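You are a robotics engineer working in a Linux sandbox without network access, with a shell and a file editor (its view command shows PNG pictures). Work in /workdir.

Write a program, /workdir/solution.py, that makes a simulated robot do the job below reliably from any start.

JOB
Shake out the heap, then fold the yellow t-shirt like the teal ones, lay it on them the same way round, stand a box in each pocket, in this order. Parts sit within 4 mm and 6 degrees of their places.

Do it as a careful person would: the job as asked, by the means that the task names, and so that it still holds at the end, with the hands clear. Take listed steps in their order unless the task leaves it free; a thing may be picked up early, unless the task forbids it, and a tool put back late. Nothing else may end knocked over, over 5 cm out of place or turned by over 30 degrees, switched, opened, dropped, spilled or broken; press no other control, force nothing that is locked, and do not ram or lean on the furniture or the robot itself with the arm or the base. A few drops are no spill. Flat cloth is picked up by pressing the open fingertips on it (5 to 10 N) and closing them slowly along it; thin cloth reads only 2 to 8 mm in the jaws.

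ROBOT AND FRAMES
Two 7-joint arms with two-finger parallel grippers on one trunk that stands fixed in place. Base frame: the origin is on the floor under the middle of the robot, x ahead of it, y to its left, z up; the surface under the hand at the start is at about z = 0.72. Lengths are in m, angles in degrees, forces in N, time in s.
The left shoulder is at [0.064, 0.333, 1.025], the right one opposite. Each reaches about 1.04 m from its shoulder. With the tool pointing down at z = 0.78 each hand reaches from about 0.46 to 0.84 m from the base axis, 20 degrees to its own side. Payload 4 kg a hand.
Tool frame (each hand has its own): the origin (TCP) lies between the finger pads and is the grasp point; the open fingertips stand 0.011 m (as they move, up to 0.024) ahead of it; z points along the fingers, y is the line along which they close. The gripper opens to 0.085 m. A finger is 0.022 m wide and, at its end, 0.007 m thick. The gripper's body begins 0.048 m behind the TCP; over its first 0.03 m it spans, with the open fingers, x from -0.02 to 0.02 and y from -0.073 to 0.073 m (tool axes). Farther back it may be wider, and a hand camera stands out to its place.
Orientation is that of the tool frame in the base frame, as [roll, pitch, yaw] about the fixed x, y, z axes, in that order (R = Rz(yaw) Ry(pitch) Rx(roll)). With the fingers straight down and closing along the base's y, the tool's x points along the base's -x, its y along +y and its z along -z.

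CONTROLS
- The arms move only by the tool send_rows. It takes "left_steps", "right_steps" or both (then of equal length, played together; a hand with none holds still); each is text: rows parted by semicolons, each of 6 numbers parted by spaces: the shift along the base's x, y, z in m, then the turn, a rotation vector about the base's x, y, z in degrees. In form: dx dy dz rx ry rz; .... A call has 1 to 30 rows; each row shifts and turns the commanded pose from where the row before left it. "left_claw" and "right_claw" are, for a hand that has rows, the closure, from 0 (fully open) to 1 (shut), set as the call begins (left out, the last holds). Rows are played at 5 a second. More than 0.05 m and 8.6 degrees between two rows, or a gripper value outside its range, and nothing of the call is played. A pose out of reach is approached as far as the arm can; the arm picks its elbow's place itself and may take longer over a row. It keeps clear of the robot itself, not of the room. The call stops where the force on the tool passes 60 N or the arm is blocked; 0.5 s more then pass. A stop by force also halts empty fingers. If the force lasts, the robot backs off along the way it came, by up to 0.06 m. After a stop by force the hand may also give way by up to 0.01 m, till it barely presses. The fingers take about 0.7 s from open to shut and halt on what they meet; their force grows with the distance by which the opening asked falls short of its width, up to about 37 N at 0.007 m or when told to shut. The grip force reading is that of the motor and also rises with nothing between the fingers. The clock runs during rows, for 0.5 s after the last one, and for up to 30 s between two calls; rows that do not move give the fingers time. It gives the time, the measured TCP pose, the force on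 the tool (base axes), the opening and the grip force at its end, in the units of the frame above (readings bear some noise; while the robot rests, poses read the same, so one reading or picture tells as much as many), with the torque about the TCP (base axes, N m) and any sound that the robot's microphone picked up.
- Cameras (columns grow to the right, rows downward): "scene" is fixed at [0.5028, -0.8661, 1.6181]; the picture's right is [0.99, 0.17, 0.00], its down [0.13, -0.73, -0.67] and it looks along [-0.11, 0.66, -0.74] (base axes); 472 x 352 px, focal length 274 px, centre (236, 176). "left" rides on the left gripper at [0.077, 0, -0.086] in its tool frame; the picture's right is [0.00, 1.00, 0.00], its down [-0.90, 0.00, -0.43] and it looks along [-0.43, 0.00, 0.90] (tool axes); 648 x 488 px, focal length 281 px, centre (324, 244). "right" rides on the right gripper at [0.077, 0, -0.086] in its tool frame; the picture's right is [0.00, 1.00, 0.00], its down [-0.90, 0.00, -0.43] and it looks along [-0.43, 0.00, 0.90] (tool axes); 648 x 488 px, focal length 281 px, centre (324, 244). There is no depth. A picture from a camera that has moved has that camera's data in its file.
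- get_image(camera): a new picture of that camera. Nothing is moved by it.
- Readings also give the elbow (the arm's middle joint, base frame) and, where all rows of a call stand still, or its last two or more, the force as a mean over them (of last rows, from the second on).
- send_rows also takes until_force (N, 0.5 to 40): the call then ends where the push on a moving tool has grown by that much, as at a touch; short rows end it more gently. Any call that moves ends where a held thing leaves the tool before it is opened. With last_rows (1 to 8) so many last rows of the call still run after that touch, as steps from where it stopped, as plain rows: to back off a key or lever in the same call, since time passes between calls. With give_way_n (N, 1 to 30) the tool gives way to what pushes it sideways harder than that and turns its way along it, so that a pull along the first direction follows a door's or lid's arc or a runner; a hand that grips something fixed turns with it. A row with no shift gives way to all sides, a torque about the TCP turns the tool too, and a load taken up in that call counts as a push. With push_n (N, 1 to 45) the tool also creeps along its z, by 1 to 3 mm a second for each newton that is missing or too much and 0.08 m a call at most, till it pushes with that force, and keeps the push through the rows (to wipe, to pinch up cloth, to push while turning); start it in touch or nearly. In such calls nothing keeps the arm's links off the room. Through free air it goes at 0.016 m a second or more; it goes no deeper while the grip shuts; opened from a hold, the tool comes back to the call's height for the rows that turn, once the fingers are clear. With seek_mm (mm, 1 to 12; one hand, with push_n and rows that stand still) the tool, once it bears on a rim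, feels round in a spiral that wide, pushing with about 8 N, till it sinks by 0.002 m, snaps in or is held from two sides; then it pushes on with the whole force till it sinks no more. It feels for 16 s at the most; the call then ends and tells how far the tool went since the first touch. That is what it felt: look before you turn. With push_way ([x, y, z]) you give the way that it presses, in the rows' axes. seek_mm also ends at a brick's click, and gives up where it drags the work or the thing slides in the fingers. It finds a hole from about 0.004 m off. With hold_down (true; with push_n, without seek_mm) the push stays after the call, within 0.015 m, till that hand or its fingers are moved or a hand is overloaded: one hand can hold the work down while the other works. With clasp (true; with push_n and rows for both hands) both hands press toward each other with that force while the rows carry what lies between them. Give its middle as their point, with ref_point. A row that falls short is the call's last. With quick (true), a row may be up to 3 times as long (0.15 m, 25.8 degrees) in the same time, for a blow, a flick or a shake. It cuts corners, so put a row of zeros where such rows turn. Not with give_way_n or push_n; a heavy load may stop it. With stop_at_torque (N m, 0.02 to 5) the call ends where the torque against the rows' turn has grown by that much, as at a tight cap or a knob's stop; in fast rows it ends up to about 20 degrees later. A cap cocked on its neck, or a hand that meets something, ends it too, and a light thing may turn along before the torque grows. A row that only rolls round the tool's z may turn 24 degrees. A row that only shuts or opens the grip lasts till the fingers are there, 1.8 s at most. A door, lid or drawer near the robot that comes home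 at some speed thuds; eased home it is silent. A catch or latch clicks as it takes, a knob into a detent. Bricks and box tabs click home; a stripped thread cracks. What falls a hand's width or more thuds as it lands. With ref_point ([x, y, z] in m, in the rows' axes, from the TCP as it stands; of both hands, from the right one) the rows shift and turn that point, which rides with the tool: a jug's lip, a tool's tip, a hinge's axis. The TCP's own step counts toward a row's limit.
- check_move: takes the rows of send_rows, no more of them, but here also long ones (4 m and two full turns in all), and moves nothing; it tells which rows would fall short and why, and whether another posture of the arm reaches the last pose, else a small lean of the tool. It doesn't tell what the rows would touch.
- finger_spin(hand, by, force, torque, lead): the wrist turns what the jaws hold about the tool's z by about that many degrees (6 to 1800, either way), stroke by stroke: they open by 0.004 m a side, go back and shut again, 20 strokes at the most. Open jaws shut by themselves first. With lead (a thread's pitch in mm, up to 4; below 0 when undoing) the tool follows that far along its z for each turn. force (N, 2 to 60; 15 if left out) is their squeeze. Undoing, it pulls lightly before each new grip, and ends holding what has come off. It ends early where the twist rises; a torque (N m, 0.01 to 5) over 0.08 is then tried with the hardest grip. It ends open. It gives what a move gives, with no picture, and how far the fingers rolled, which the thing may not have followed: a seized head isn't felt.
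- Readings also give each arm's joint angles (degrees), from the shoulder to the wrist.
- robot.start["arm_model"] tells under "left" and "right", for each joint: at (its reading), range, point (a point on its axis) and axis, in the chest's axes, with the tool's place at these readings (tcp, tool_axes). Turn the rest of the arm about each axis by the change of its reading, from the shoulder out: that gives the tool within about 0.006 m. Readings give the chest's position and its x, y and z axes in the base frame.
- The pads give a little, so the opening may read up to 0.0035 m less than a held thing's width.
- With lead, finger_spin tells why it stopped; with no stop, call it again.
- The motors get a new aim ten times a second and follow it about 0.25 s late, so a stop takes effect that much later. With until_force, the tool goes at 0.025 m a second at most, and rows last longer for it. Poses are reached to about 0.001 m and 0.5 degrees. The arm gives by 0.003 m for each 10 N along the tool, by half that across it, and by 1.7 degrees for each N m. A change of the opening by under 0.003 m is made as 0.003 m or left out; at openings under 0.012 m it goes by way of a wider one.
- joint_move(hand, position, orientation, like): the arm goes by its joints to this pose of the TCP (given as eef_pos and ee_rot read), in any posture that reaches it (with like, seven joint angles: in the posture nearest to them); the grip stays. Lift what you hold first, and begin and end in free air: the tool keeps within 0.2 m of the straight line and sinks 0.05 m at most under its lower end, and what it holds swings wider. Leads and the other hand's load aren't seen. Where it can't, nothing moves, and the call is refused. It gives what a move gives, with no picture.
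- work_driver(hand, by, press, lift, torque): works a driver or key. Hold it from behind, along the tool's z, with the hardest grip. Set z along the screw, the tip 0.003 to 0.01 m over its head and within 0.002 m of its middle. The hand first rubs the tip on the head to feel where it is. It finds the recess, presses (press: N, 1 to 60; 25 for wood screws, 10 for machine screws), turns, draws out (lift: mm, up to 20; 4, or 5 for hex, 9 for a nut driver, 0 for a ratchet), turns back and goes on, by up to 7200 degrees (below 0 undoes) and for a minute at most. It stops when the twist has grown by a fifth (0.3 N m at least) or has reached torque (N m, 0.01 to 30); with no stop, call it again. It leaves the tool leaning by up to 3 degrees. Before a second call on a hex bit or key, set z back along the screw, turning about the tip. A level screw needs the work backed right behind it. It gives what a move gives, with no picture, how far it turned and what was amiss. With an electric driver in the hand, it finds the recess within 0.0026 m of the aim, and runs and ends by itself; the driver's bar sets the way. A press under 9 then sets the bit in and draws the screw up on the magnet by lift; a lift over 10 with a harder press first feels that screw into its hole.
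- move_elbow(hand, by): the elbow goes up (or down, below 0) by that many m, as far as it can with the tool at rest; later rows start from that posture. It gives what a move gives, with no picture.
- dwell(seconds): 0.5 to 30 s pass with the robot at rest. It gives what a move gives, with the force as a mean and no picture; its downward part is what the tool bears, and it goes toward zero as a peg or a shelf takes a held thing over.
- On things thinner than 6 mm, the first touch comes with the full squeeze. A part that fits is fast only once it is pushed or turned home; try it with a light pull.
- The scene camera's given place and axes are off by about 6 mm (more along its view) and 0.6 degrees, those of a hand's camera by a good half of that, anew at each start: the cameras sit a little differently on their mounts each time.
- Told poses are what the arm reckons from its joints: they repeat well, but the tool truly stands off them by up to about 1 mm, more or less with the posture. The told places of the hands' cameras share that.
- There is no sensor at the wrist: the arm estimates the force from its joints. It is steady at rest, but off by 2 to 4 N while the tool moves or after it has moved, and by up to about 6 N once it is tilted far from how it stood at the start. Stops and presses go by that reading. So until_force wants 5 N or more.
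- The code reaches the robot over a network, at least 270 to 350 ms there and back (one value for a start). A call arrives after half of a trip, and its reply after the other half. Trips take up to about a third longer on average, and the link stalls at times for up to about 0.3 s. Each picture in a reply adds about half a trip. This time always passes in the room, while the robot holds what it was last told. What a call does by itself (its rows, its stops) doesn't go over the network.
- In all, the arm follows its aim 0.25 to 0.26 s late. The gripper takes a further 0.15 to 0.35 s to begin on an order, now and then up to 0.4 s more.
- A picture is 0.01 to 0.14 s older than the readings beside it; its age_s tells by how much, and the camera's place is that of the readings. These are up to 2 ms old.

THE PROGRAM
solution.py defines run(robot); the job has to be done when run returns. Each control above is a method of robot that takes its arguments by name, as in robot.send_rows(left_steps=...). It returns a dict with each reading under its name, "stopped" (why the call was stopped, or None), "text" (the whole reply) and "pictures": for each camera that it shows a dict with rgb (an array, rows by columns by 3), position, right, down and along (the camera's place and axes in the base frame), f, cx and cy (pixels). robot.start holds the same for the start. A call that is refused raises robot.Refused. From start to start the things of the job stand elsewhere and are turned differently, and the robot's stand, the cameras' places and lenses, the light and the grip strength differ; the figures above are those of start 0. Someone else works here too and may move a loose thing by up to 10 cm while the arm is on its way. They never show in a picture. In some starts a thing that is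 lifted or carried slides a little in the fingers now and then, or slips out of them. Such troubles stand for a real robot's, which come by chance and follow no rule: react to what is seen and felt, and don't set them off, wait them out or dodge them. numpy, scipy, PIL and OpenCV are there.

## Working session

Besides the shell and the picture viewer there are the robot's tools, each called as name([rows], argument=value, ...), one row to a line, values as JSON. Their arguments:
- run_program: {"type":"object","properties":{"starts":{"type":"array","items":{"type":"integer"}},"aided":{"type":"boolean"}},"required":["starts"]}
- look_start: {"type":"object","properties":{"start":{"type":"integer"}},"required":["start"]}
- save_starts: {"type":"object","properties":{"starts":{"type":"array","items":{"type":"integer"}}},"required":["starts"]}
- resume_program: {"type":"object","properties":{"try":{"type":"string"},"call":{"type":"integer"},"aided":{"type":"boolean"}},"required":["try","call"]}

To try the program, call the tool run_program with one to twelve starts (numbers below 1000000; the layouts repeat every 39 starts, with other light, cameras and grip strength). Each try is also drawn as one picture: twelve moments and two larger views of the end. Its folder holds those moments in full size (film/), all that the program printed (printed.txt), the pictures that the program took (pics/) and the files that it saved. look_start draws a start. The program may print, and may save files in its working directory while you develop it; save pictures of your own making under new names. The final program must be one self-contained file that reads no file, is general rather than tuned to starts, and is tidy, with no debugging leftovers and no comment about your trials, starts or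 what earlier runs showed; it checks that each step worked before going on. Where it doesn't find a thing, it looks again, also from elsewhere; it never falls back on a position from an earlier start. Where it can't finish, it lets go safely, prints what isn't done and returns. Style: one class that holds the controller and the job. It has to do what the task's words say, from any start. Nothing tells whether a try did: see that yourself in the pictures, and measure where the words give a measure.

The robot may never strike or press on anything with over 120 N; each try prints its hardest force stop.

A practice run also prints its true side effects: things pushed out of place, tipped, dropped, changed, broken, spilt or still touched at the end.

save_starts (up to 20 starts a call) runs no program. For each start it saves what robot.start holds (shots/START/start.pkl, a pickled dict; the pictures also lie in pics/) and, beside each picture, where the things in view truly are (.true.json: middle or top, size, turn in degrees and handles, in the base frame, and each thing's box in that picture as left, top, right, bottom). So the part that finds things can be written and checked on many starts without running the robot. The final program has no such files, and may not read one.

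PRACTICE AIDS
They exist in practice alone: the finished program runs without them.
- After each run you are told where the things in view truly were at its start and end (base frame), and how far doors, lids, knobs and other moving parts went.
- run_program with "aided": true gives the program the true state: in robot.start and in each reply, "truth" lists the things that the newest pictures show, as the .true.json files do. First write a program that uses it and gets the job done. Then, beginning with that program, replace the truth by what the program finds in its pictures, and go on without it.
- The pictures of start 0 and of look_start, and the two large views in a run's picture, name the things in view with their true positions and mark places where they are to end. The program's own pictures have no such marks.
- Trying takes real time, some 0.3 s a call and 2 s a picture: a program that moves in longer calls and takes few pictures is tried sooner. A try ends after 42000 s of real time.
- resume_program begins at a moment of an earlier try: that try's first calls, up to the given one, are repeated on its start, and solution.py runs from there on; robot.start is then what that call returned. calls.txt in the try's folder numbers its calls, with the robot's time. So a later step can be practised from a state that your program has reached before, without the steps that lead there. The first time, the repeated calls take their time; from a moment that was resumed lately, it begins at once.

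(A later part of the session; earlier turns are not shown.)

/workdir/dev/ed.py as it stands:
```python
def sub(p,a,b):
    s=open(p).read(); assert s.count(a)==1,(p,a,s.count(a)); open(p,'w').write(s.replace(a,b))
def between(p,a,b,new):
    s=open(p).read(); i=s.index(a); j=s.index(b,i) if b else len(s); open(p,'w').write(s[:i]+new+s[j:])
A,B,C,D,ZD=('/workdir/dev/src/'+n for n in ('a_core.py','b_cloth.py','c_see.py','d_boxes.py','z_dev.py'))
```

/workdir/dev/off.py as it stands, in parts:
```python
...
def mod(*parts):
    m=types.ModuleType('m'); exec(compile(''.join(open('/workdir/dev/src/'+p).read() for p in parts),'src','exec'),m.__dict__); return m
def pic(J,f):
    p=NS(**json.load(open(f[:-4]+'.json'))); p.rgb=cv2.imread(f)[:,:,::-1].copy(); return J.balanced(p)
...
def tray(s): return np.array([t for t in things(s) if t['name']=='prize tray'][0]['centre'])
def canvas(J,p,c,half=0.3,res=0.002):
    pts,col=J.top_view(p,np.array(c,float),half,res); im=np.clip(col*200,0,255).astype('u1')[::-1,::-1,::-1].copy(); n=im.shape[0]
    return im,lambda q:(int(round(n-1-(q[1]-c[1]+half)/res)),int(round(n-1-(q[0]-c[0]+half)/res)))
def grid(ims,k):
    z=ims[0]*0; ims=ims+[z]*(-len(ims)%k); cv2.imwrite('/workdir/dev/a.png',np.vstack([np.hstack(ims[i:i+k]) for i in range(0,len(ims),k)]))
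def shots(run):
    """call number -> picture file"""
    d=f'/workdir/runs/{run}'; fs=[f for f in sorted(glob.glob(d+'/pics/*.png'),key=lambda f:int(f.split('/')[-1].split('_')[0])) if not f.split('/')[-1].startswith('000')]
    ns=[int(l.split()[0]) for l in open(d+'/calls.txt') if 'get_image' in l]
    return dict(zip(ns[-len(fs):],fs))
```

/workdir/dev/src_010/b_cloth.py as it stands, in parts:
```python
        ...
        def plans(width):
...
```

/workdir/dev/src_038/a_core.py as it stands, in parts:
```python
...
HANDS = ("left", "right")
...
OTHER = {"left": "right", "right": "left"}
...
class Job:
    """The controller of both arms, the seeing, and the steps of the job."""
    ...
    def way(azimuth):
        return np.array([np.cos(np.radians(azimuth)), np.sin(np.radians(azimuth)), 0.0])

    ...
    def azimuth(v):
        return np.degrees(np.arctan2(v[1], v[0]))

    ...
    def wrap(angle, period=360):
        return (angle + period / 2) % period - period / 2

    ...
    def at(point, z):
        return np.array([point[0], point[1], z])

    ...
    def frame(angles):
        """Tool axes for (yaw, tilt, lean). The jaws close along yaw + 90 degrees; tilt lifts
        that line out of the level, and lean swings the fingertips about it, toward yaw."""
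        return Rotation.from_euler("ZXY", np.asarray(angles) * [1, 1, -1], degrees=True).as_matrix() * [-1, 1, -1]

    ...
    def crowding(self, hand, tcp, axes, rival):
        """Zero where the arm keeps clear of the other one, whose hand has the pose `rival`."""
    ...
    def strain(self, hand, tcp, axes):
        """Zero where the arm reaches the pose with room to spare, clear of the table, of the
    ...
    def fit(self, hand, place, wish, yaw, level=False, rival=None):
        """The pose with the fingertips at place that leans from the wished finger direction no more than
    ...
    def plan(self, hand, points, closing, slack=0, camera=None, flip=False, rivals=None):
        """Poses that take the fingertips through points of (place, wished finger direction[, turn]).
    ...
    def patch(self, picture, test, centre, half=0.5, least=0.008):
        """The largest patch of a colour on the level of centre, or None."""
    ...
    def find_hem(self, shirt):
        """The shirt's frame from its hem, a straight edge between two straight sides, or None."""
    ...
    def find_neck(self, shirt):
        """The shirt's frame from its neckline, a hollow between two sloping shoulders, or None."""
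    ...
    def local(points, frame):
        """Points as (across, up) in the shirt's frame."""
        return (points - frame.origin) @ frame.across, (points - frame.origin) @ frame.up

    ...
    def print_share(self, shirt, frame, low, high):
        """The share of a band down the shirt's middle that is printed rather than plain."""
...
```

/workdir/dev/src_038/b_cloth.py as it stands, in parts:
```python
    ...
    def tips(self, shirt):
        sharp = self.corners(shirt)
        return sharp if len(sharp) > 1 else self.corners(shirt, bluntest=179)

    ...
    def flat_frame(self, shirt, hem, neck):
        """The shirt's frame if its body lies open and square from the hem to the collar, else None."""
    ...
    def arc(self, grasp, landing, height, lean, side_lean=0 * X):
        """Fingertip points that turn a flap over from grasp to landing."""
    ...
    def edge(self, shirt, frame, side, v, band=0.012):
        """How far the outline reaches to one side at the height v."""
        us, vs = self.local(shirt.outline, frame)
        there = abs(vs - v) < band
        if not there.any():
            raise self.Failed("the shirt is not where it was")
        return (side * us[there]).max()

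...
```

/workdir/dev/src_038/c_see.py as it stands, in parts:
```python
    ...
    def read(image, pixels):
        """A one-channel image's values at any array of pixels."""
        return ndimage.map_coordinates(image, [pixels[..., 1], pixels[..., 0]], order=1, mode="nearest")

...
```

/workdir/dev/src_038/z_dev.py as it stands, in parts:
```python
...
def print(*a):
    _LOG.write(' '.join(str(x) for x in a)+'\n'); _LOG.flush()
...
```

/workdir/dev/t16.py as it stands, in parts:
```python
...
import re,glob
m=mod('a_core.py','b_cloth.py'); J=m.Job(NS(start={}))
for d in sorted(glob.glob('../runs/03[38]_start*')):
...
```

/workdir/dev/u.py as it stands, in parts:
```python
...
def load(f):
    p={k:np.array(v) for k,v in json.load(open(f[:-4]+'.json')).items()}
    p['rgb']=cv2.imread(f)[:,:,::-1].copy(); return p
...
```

View /workdir/dev/a.png

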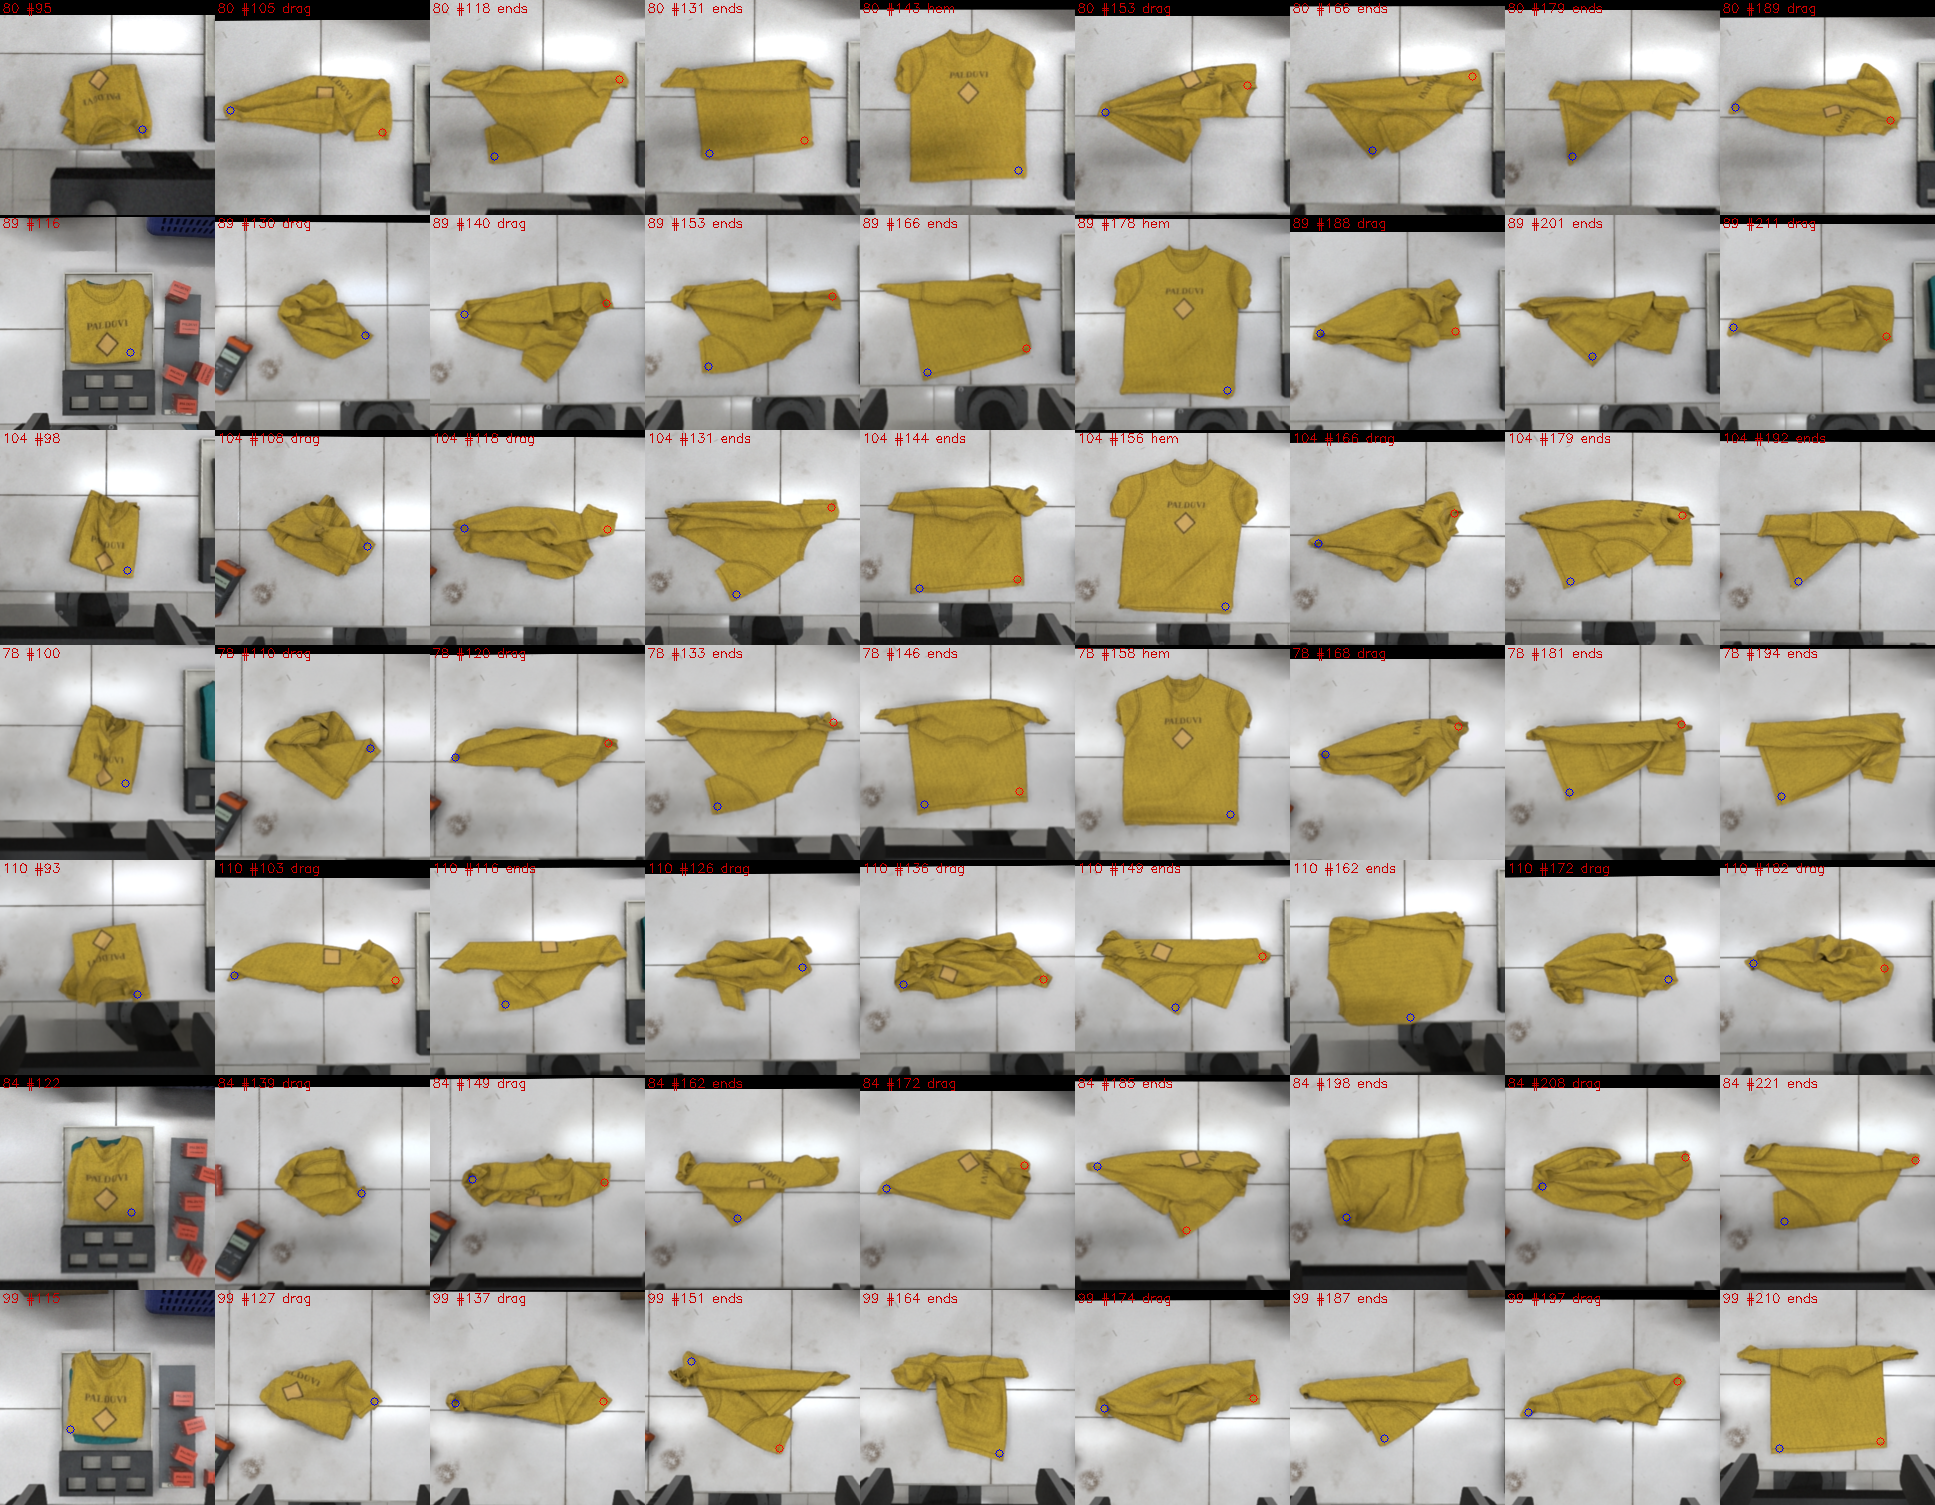

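```bash
cd /workdir/dev; python3 st.py 038 87 0 16 240; python3 - <<'E'
import cv2,numpy as np
a=cv2.imread('/workdir/dev/a.png'); cv2.imwrite('/workdir/dev/b.png',np.vstack([a[:,:1920],a[:,1920:]]))
E
python3 st.py 038 80,89,104,78,110,84,99,90,91,94,102 1 3 200; python3 - <<'E'
import cv2,numpy as np
a=cv2.imread('/workdir/dev/a.png'); a=np.vstack([a,a[:200]*0]); c=np.hstack([a[:800],a[800:1600],a[1600:]]); b=cv2.imread('/workdir/dev/b.png'); cv2.imwrite('/workdir/dev/a.png',np.vstack([b,np.pad(c,((0,0),(0,120),(0,0)))]))
E
grep -h "flat lack" ../runs/03[38]_start*/log.txt | awk '{print $4}' | tr '\n' ' '
```

```text
lack=-0.000 lack=0.002 lack=-0.003 lack=0.006 lack=0.008 lack=0.009 lack=0.003 lack=0.006 lack=0.008 lack=0.010 lack=0.006 lack=0.003 lack=0.007 lack=0.003 lack=0.005 lack=0.015 lack=-0.004 lack=0.022 lack=0.029 lack=0.012 lack=0.014 lack=0.004 lack=0.010 lack=-0.002 lack=0.009 lack=0.017 
```

View /workdir/dev/a.png

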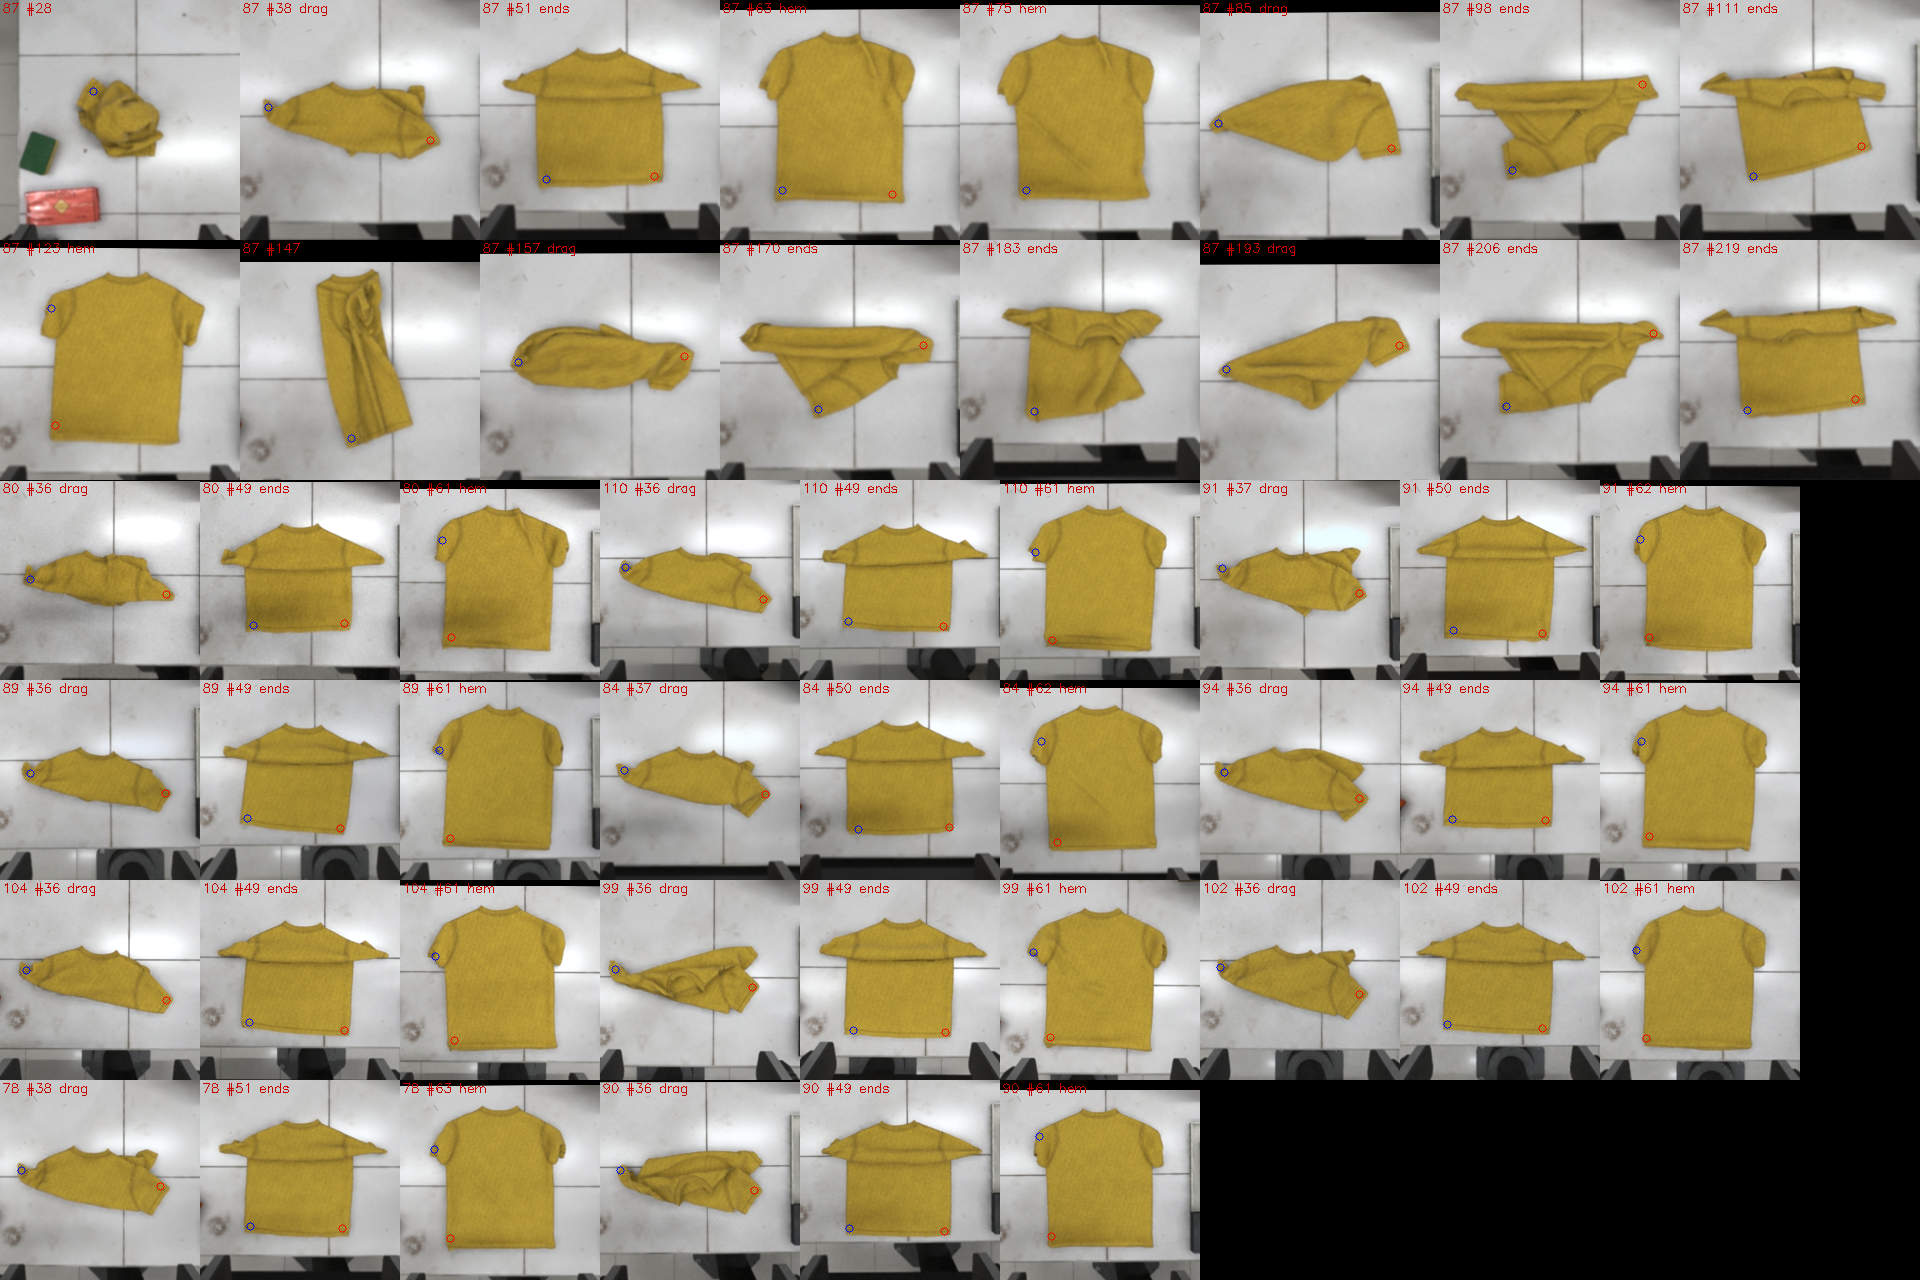

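```bash
cd /workdir/dev; cat > t17.py <<'E'
from off import *
import re,glob,pickle
m=mod('a_core.py','b_cloth.py'); J=m.Job(NS(start={})); out=[]
for d in sorted(glob.glob('../runs/03[0-38]_start*')):
    run=d[8:]; s=int(run.split('start')[1]); t=tray(s); L=open(d+'/log.txt').read().split('\n'); S=shots(run)
    for l in L:
        if ' state ' in l:
            ops=re.findall(r"'(\w+)'",l.split(']')[0]); c=int(l.split()[0][1:])
            p=pic(J,S[max(q for q in S if q<=c)]); sh=J.patch(p,J.is_yellow,np.array([t[0]+.05,t[1]+.45,.723]),.7)
            if sh is None: continue
            im,px=canvas(J,p,sh.centre,.3,.003); sh.picture=None
            out.append(dict(run=run,c=c,ops=ops,sh=vars(sh),im=im,t=t))
pickle.dump(out,open('states.pkl','wb')); print(len(out))
E
python3 t17.py; cat > t18.py <<'E'
from off import *
import pickle
m=mod('a_core.py','b_cloth.py'); J=m.Job(NS(start={})); ims=[]
for r in pickle.load(open('states.pkl','rb')):
    sh=NS(**r['sh'])
    if r['ops'][-1:]!=['ends'] or J.find_hem(sh): continue
    im=r['im'].copy(); c=sh.centre; px=lambda q:(int(199-(q[1]-c[1]+.3)/.003),int(199-(q[0]-c[0]+.3)/.003))
    for t in J.tips(sh): cv2.circle(im,px(t.place),3,(255,0,0),1)
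    cv2.putText(im,f"{r['run'][:3]}/{r['run'][9:]} #{r['c']} {''.join(o[0] for o in r['ops'][-4:])} {sh.area:.3f}",(2,12),0,.38,(0,0,200),1); ims.append(im)
print(len(ims)); grid(ims,9)
E
python3 t18.py
```

```text
Traceback (most recent call last):
  File "/workdir/dev/t17.py", line 5, in <module>
    run=d[8:]; s=int(run.split('start')[1]); t=tray(s); L=open(d+'/log.txt').read().split('\n'); S=shots(run)
                                                                                                   ~~~~~^^^^^
  File "/workdir/dev/off.py", line 17, in shots
    ns=[int(l.split()[0]) for l in open(d+'/calls.txt') if 'get_image' in l]
                                   ~~~~^^^^^^^^^^^^^^^^
FileNotFoundError: [Errno 2] No such file or directory: '/workdir/runs/032_start44/calls.txt'
Traceback (most recent call last):
  File "/workdir/dev/t18.py", line 4, in <module>
    for r in pickle.load(open('states.pkl','rb')):
                         ~~~~^^^^^^^^^^^^^^^^^^^
FileNotFoundError: [Errno 2] No such file or directory: 'states.pkl'
```

View /workdir/dev/a.png

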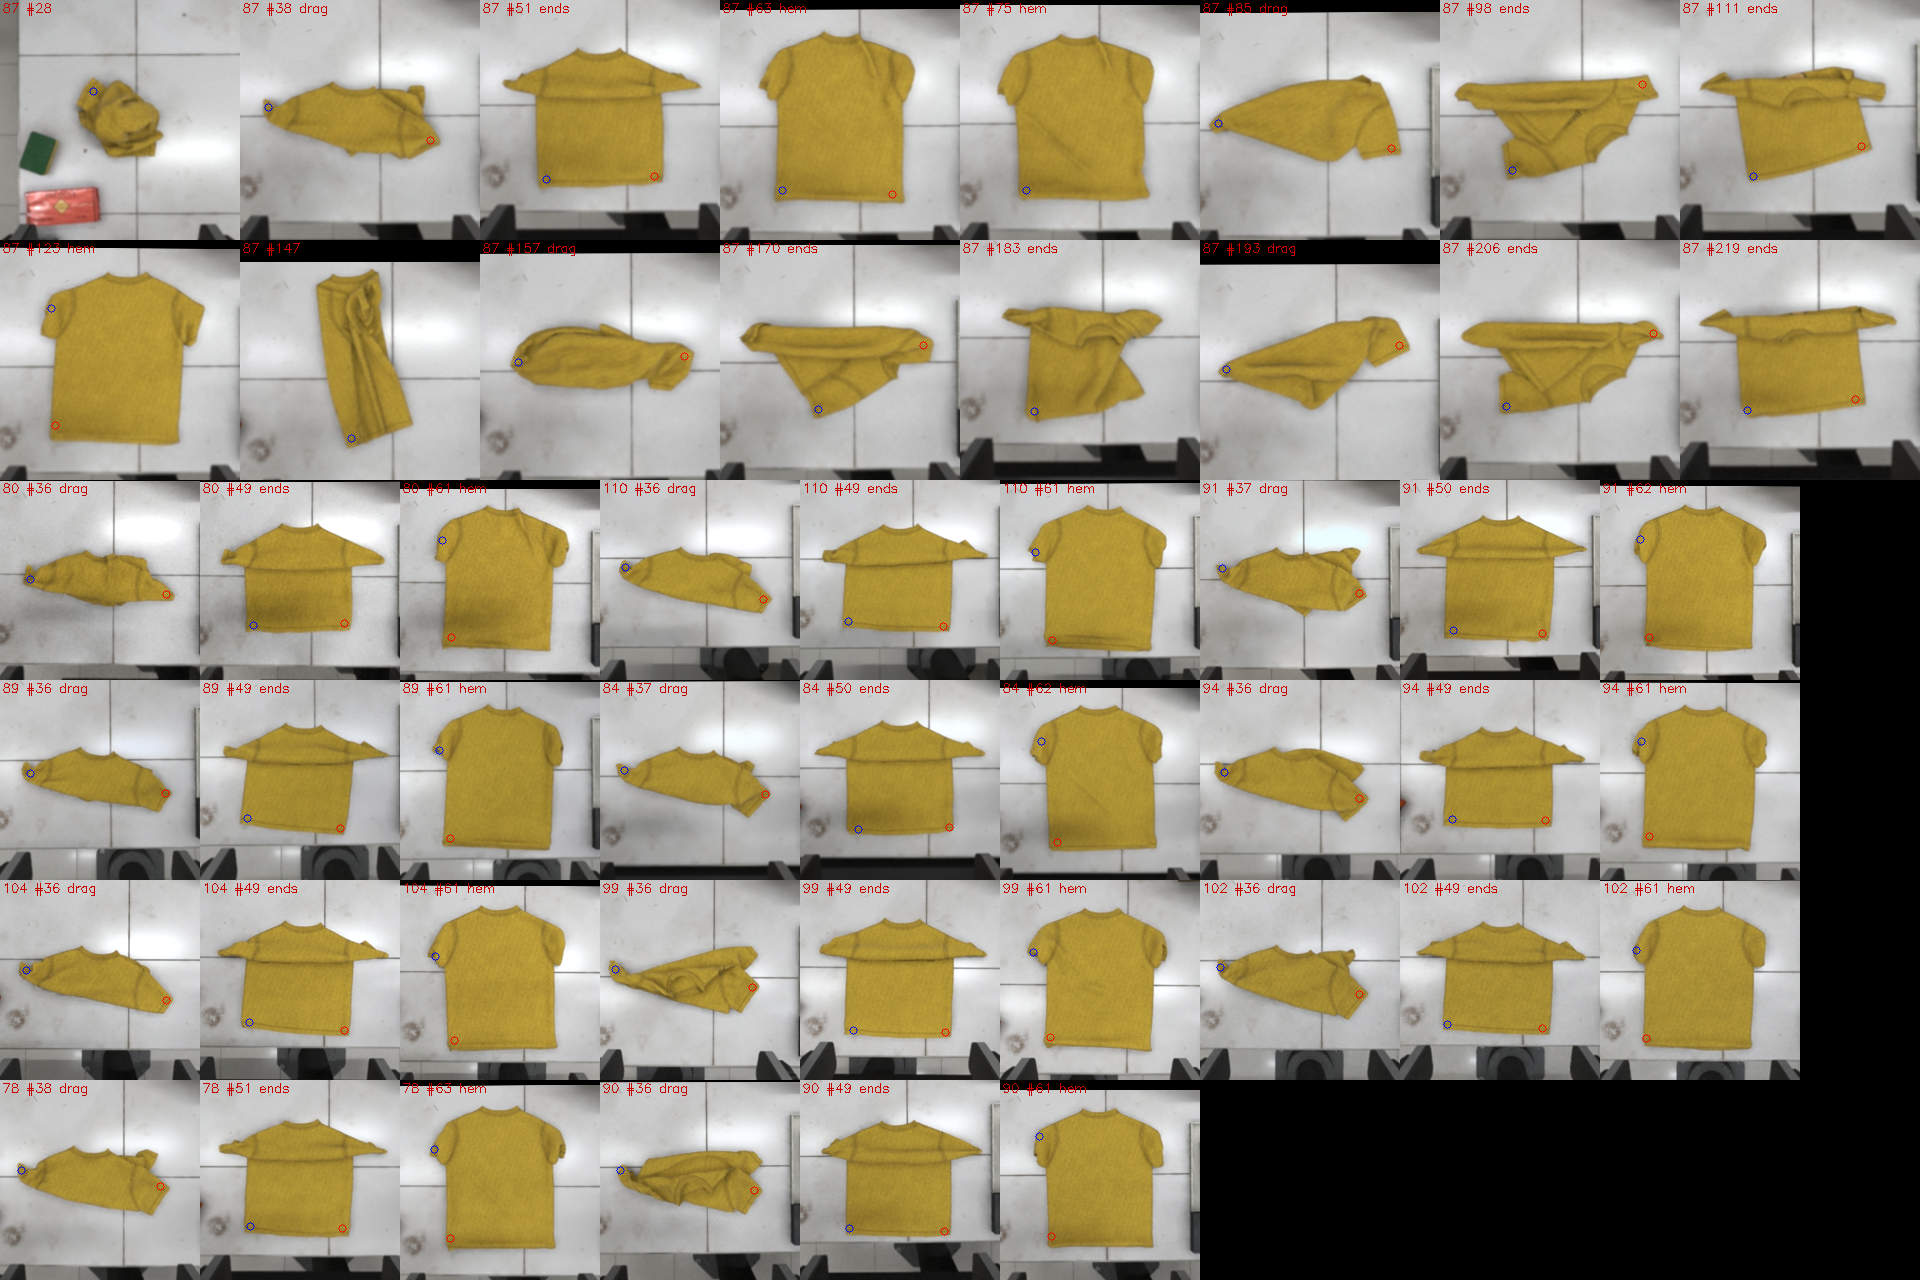

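```bash
cd /workdir/dev; sed -i "s#^    run=d\[8:\];#    import os\n    if not os.path.exists(d+'/calls.txt'): continue\n    run=d[8:];#" t17.py; python3 t17.py && python3 t18.py
```

```text
340
44
```

View /workdir/dev/a.png

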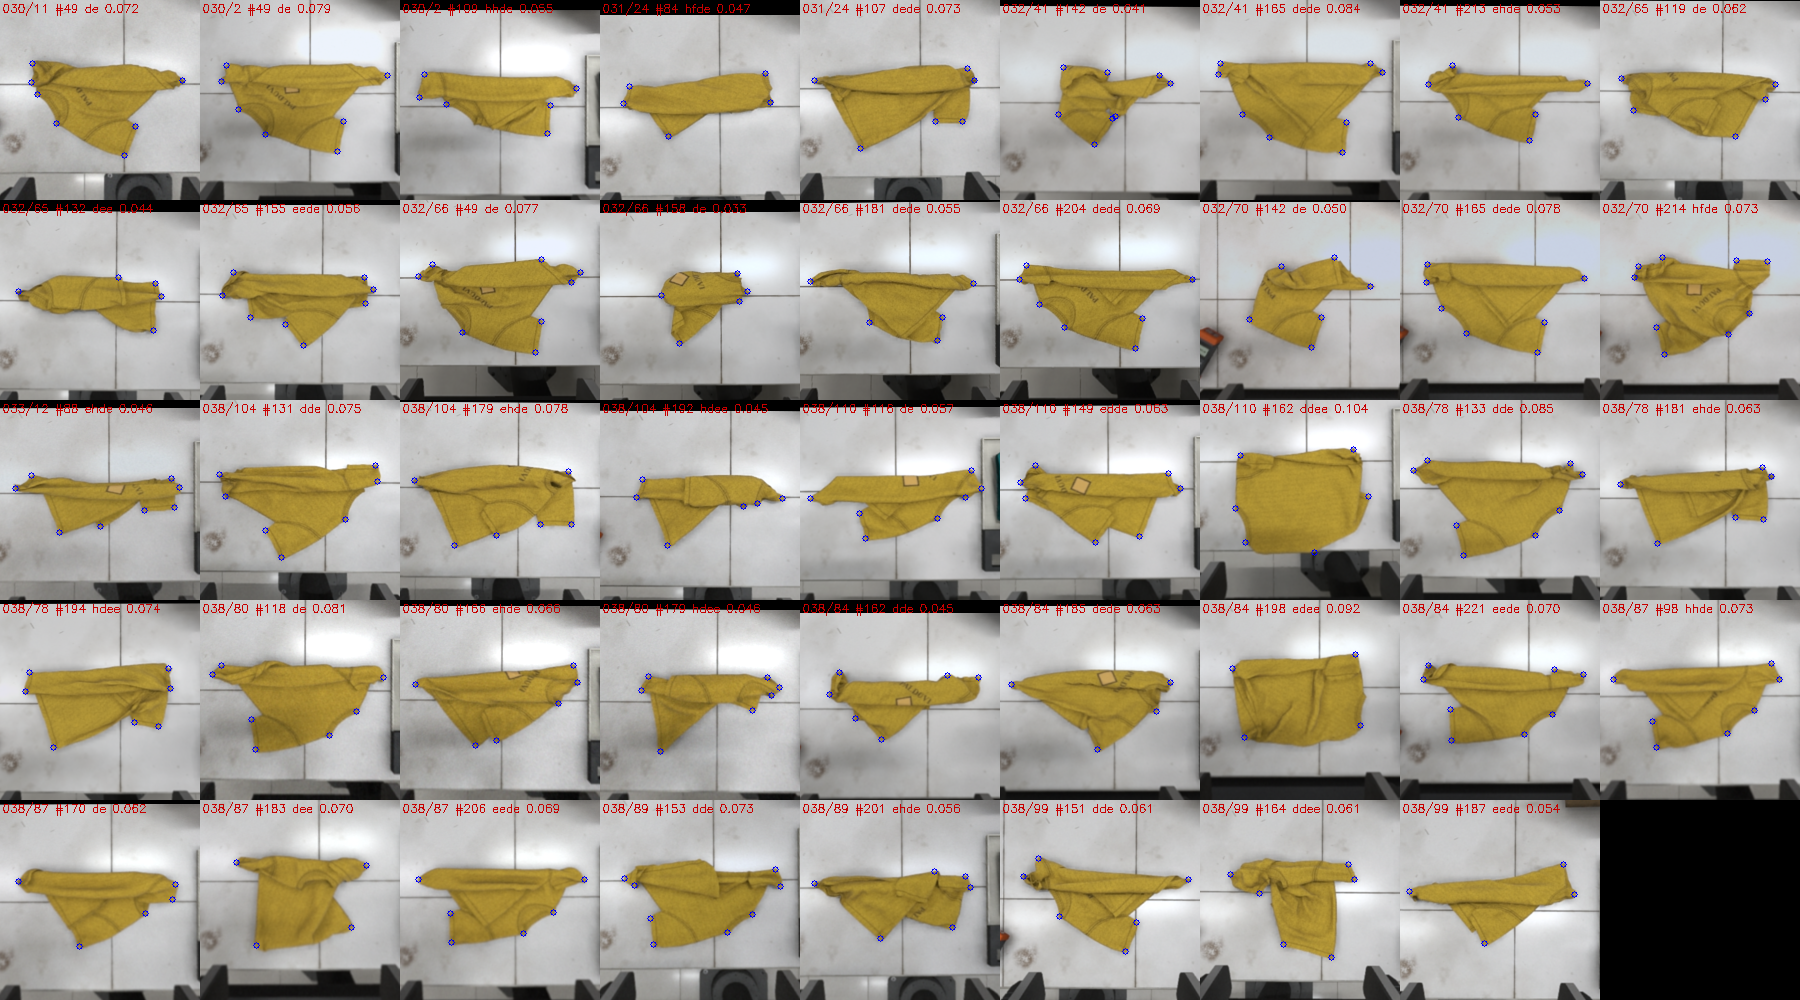

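```bash
cd /workdir/dev; cat > t19.py <<'E'
from off import *
import pickle,sys
m=mod('a_core.py','b_cloth.py'); J=m.Job(NS(start={})); J.note=lambda *a:0; X,Y,Z=m.X,m.Y,m.Z
np.set_printoptions(linewidth=200,suppress=True)
slack=int(sys.argv[1])
for r in pickle.load(open('states.pkl','rb')):
    sh=NS(**r['sh'])
    if r['ops'][-1:]!=['hem'] or r['run'][:3] not in('038',): continue
    hem=J.find_hem(sh); frame=hem and J.flat_frame(sh,hem,J.find_neck(sh))
    if not frame or J.print_share(sh,hem,.15,.35)>.02: continue
    J.pile=np.array([r['t'][0]+.056,r['t'][1],.766]); s=f"{r['run'][9:]:>3} "
    for side in (-1,1):
        outward=side*frame.across; us,vs=J.local(sh.outline,frame); sleeve=min(vs[np.argmax(side*us+.35*vs-9*(vs<.22))]-.008,.35); arcs=[]
        for v,beyond,lands in ((sleeve,.004,.018),(.028,.009,.012)):
            line=.093+beyond; u=J.edge(sh,frame,side,v,.004)-.014; base=J.at(frame.origin+v*frame.up,.72)
            arcs.append(J.arc(base+u*outward,base+(2*line-u+.012)*outward+lands*Z,.75*(u-line),45))
        far,near=m.HANDS[::side]; plans={}
        for h,points in ((far,arcs[0]),(near,arcs[1]))*2: plans[h]=J.plan(h,points,J.azimuth(outward),slack,camera=X,flip=True,rivals=plans.get(m.OTHER[h]))
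        cr=max(J.crowding(far,a[:3],J.frame(a[3:]),b) for a,b in zip(plans[far],plans[near]))
        for h in (far,near):
            P=np.array(plans[h]); bt=np.linspace(P[:-1],P[1:],6).reshape(-1,6); st=J.strain(h,bt[:,:3],J.frame(bt[:,3:])).max()
            s+=f"| {h[0]} y{J.wrap(P[0,3]-180):4.0f} {P[0,4]:3.0f},{P[0,5]:3.0f}>{P[-1,4]:3.0f},{P[-1,5]:3.0f} s{st:2.0f} "
        s+=f"cr{cr:3.0f} |"
    print(s)
E
python3 t19.py 60; echo; python3 t19.py 0
```

```text
102 | r y  -2   0,  0> 30,-30 s 0 | l y  -2   0,  0> 45, -3 s 0 cr  0 || l y  -2   0,  0>-39, -9 s 0 | r y  -2   0,  0>-48, -3 s 0 cr  0 |
104 | r y  16   0,  0> 21,-27 s 0 | l y   1   0,  0> 45,  0 s 0 cr  0 || l y   1   0,  0>-39, -3 s 0 | r y   1   0,  0>-45,  0 s 0 cr  0 |
110 | r y  -3   0, -6>  6,-36 s 0 | l y  -3   0,  0> 45,  0 s 0 cr  0 || l y  -3   0,  0>-45,  0 s 0 | r y  42   0,-24>-39, 30 s 0 cr  0 |
 78 | r y  30   0,  0> 12,-33 s 0 | l y   0   0,  0> 51, -3 s 0 cr  0 || l y   0   0,  0>-45,  0 s 0 | r y   0   0,  0>-45,  0 s 0 cr  0 |
 80 | r y  -3   0,-15> -9,-33 s 0 | l y  -3   0,  0> 45,  0 s 0 cr  0 || l y  -3   0, -9>-45,  0 s 0 | r y  57   0,-33>-27, 39 s 0 cr  0 |
 84 | r y  17   0,  0> 27,-21 s 0 | l y   2   0,  0> 39,  3 s 0 cr  0 || l y   2   0,  0>-45,  0 s 0 | r y   2   0,  0>-45,  0 s 0 cr  0 |
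 87 | r y  40   0,  3> -9,-33 s 7 | l y  -5   0,  0> 45,  0 s 0 cr  0 || l y  -5   0, -3>-45,  0 s 0 | r y  -5   0,  3>-45,  0 s 0 cr  0 |
 87 | r y  28   0,  3>  3,-33 s 3 | l y  -2   0,  0> 45,  0 s 0 cr  0 || l y  -2   0, -3>-45,  0 s 0 | r y  -2   0,  3>-45,  0 s 0 cr  0 |
 89 | r y  -3   0, -6> 12,-36 s 0 | l y  -3   0,  0> 45,  0 s 0 cr  0 || l y  -3   0,  0>-42, -3 s 0 | r y  27   0,-27>-48, 21 s 0 cr  0 |
 91 | r y -62   0,  0> 30,  0 s 4 | l y  -2   0,  0> 45,  0 s 0 cr  0 || l y  -2   0,  0>-45,  0 s 0 | r y  -2  -3,  3>-45,  0 s 0 cr  0 |
 94 | r y  -3   0,  0> 15,-30 s 0 | l y  -3   0,  0> 45,  0 s 0 cr  0 || l y  -3   0,  0>-45, -6 s 0 | r y  -3   0,  0>-51, -6 s 0 cr  0 |
 99 | r y  13   0,  0> 45,-15 s 0 | l y  -2   0,  0> 45,  0 s 0 cr  0 || l y  -2   0,  0>-21,-18 s 0 | r y  -2   0,  0>-45, -3 s 0 cr  0 |

102 | r y  -2   0,  0> 30,-30 s 0 | l y  -2   0,  0> 45, -3 s 0 cr  0 || l y  -2   0,  0>-39, -9 s 0 | r y  -2   0,  0>-48, -3 s 0 cr  0 |
104 | r y   1   0,  3> 27,-21 s 9 | l y   1   0,  0> 45,  0 s 0 cr  0 || l y   1   0,  0>-39, -3 s 0 | r y   1   0,  0>-45,  0 s 0 cr  0 |
110 | r y  -3   0, -6>  6,-36 s 0 | l y  -3   0,  0> 45,  0 s 0 cr  0 || l y  -3   0,  0>-45,  0 s 0 | r y  -3 -12, -6>-48, -3 s 0 cr  0 |
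 78 | r y   0   0,  3> 24,-21 s 7 | l y   0   0,  0> 45,  0 s 0 cr  0 || l y   0   0,  0>-45,  0 s 0 | r y   0   0,  0>-45,  0 s 0 cr  0 |
 80 | r y  -3   0,-15> -9,-33 s 0 | l y  -3   0,  0> 45,  0 s 0 cr  0 || l y  -3   0,-12>-45,  0 s 0 | r y  -3 -24, -9>-45,  0 s 0 cr  0 |
 84 | r y   2   0,  3> 30,-12 s 5 | l y   2   0,  0> 45,  6 s 0 cr  0 || l y   2   0,  0>-45,  0 s 0 | r y   2   0,  0>-45,  0 s 0 cr  0 |
 87 | r y  -5   0,  3> 18,-27 s22 | l y  -5   0,  0> 45,  0 s 0 cr  0 || l y  -5   0, -3>-45,  0 s 0 | r y  -5   0,  3>-45,  0 s 0 cr  0 |
 87 | r y  -2   0,  3> 18,-27 s18 | l y  -2   0,  0> 45,  0 s 0 cr  0 || l y  -2   0, -3>-45,  0 s 0 | r y  -2   0,  3>-45,  0 s 0 cr  0 |
 89 | r y  -3   0, -6> 12,-36 s 0 | l y  -3   0,  0> 45,  0 s 0 cr  0 || l y  -3   0, -3>-42, -3 s 0 | r y  -3  -3,-18>-51, -3 s 0 cr 14 |
 91 | r y  -2   0,  3> 18,-30 s21 | l y  -2   0,  0> 45,  0 s 0 cr  0 || l y  -2   0,  0>-45,  0 s 0 | r y  -2  -3,  3>-45,  0 s 0 cr  0 |
 94 | r y  -3   0,  0> 15,-30 s 0 | l y  -3   0,  0> 45,  0 s 0 cr  0 || l y  -3   0,  0>-45, -6 s 0 | r y  -3   0,  0>-51, -6 s 0 cr  0 |
 99 | r y  -2   0,  3> 45, -3 s10 | l y  -2   0,  0> 45,  0 s 0 cr  0 || l y  -2   0,  0>-21,-18 s 0 | r y  -2   0,  0>-45, -3 s 0 cr  0 |
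```

```bash
cd /workdir/runs; python3 - <<'E'
import re,glob,numpy as np
for d in sorted(glob.glob('038_start*')):
    L=open(d+'/log.txt').read().split('\n'); o=[]
    for i,l in enumerate(L):
        if ' stretch ' in l:
            P=lambda l:np.array([[int(a),int(b)] for a,b in re.findall(r"\| [lr] \[(-?\d+), (-?\d+)",l)])
            pr=[x for x in L[:i] if ' pinched ' in x][-1]; a,b=P(pr),P(l); F=re.findall(r"F\[-?\d+, (-?\d+)",l)
            if len(a)==2 and len(b)==2: o.append('%d+%d(%s,%s)'%(np.linalg.norm(a[0]-a[1]),np.linalg.norm(b[0]-b[1])-np.linalg.norm(a[0]-a[1])+10,*F))
    print(d[9:],*o)
E
```

```text
102 422+60(-1,2) 284+49(-3,5)
104 427+58(-4,3) 285+47(-4,4) 402+56(-4,2) 358+56(-1,2) 276+50(-5,5) 389+59(-2,0) 365+58(-4,2)
110 426+57(-3,2) 284+47(-3,3) 448+61(-4,2) 392+59(0,0) 281+57(-1,0) 368+61(-2,2)
78 419+60(-2,2) 276+42(-2,1) 428+57(-1,-1) 400+58(0,-2) 267+52(-2,2) 379+60(-3,1) 363+62(-1,0)
80 409+62(-5,3) 272+46(-3,2) 426+61(-1,2) 410+61(-2,2) 268+58(-3,4) 405+60(-3,3) 346+62(-2,1) 434+58(-3,1)
84 427+61(-5,2) 273+55(-5,2) 367+60(-4,2) 392+59(-4,0) 304+59(-5,2) 406+61(-5,2) 406+63(-4,1)
87 412+60(-4,1) 271+51(-4,2) 275+37(-5,2) 439+59(-5,1) 388+53(-4,0) 278+45(-6,2) 413+58(-4,0) 305+60(-2,-2) 437+59(-3,2) 409+62(-4,0) 271+57(-5,5)
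89 408+50(-3,3) 280+42(-3,3) 399+59(-2,4) 398+56(-7,6) 283+41(-2,5) 376+59(-4,1) 429+56(-3,4)
90 407+59(-1,1) 283+40(-3,3)
91 416+60(-3,1) 270+52(-2,2)
94 411+58(-4,3) 280+49(-5,3)
99 414+60(0,2) 275+57(-4,4) 416+58(0,1) 347+51(-2,4) 419+57(0,2) 425+58(-2,3) 283+46(-1,1)
```

```bash
cd /workdir/dev; cat > e2.py <<'E'
from ed import *
# --- planner: no twisting
between(A,'    def plan(self','    def view_pose','''    def plan(self, hand, points, closing, slack=0, camera=None, rivals=None):
        """Poses that take the fingertips through points of (place, wished finger direction[, turn]).
        The jaws close along the azimuth `closing`, give or take `slack`; `camera` is its better side.
        Rivals are the other hand's poses at the same moments."""
        options = []
        for offset in np.arange(-slack, slack + 1, 15.0):
            for yaw in (closing + offset - 90, closing + offset + 90):
                poses, costs = zip(*(self.fit(hand, place, wish, yaw + sum(turn), i == 0, rivals and rivals[i])
                                     for i, (place, wish, *turn) in enumerate(points)))
                wrong_side = camera is not None and self.way(yaw) @ camera > 0
                between = np.linspace(poses[:-1] or poses, poses[1:] or poses, 6)
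                strain = self.strain(hand, between[..., :3], self.frame(between[..., 3:].reshape(-1, 3)).reshape(6, -1, 3, 3))
                options.append((np.mean(costs) + 2 * strain.max() + 0.5 * abs(offset) + 300 * wrong_side, list(poses)))
        return min(options, key=lambda option: option[0])[1]

''')
E
grep -h -A1 "u+" ../runs/038_start*/log.txt | grep " press " | grep -E "l \[(6|7)[0-9][0-9], -?[0-9]+, 7[0-9][0-9], -?[0-9]+.*r \[(6|7)" | sed 's/F\[[^]]*\] gap [0-9.]* j\[[^]]*\]//g'; awk '/ u\+ /{n++} n==3&&/ press /{print FILENAME,$0; nextfile} FNR==1{n=0}' ../runs/038_start*/log.txt | sed 's/F\[[^]]*\] gap [0-9.]* j\[[^]]*\]//g' | cut -c12-
```

```text
#82 t=234 press | l [766, 147, 749, -91, 0, 27]  | r [763, -8, 749, 74, 3, 27] 
#82 t=226 press | l [712, 142, 747, -90, 0, 6]  | r [716, 0, 748, 91, 0, 12] 
#83 t=241 press | l [723, 314, 747, -82, 0, 6]  | r [735, 165, 749, 67, 3, 33] 
#84 t=247 press | l [704, 206, 747, -87, 0, 6]  | r [709, 61, 750, 64, 3, 15] 
#83 t=248 press | l [656, 414, 748, -81, 0, 6]  | r [662, 264, 748, 68, 3, 33] 
#84 t=239 press | l [646, 161, 748, -83, 0, 6]  | r [664, 23, 748, 97, 0, 6] 
#253 t=744 press | l [697, 224, 748, -93, 0, 6]  | r [697, 80, 749, 72, 3, 18] 
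#82 t=245 press | l [794, 252, 748, -73, -3, 27]  | r [796, 95, 750, 47, 6, 33] 
#83 t=242 press | l [721, 241, 748, -90, 0, 6]  | r [718, 92, 749, 90, 0, 30] 
#83 t=244 press | l [708, 238, 748, -91, 0, 6]  | r [706, 91, 749, 75, 3, 27] 
#82 t=229 press | l [769, 200, 749, -91, 0, 24]  | r [767, 42, 748, 74, 3, 34] 
#82 t=236 press | l [698, -51, 748, -93, 0, 15]  | r [695, -192, 748, 88, 0, 6] 
_start102/log.txt #82 t=234 press | l [766, 147, 749, -91, 0, 27]  | r [763, -8, 749, 74, 3, 27] 
_start104/log.txt #82 t=226 press | l [712, 142, 747, -90, 0, 6]  | r [716, 0, 748, 91, 0, 12] 
_start110/log.txt #83 t=241 press | l [723, 314, 747, -82, 0, 6]  | r [735, 165, 749, 67, 3, 33] 
_start78/log.txt #84 t=247 press | l [704, 206, 747, -87, 0, 6]  | r [709, 61, 750, 64, 3, 15] 
_start80/log.txt #83 t=248 press | l [656, 414, 748, -81, 0, 6]  | r [662, 264, 748, 68, 3, 33] 
_start84/log.txt #84 t=239 press | l [646, 161, 748, -83, 0, 6]  | r [664, 23, 748, 97, 0, 6] 
_start87/log.txt #148 t=430 press | l [351, 202, 747, 157, 0, 0] 
_start89/log.txt #82 t=245 press | l [794, 252, 748, -73, -3, 27]  | r [796, 95, 750, 47, 6, 33] 
_start90/log.txt #83 t=242 press | l [721, 241, 748, -90, 0, 6]  | r [718, 92, 749, 90, 0, 30] 
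_start91/log.txt #83 t=244 press | l [708, 238, 748, -91, 0, 6]  | r [706, 91, 749, 75, 3, 27] 
_start94/log.txt #82 t=229 press | l [769, 200, 749, -91, 0, 24]  | r [767, 42, 748, 74, 3, 34] 
_start99/log.txt #82 t=236 press | l [698, -51, 748, -93, 0, 15]  | r [695, -192, 748, 88, 0, 6] 
```

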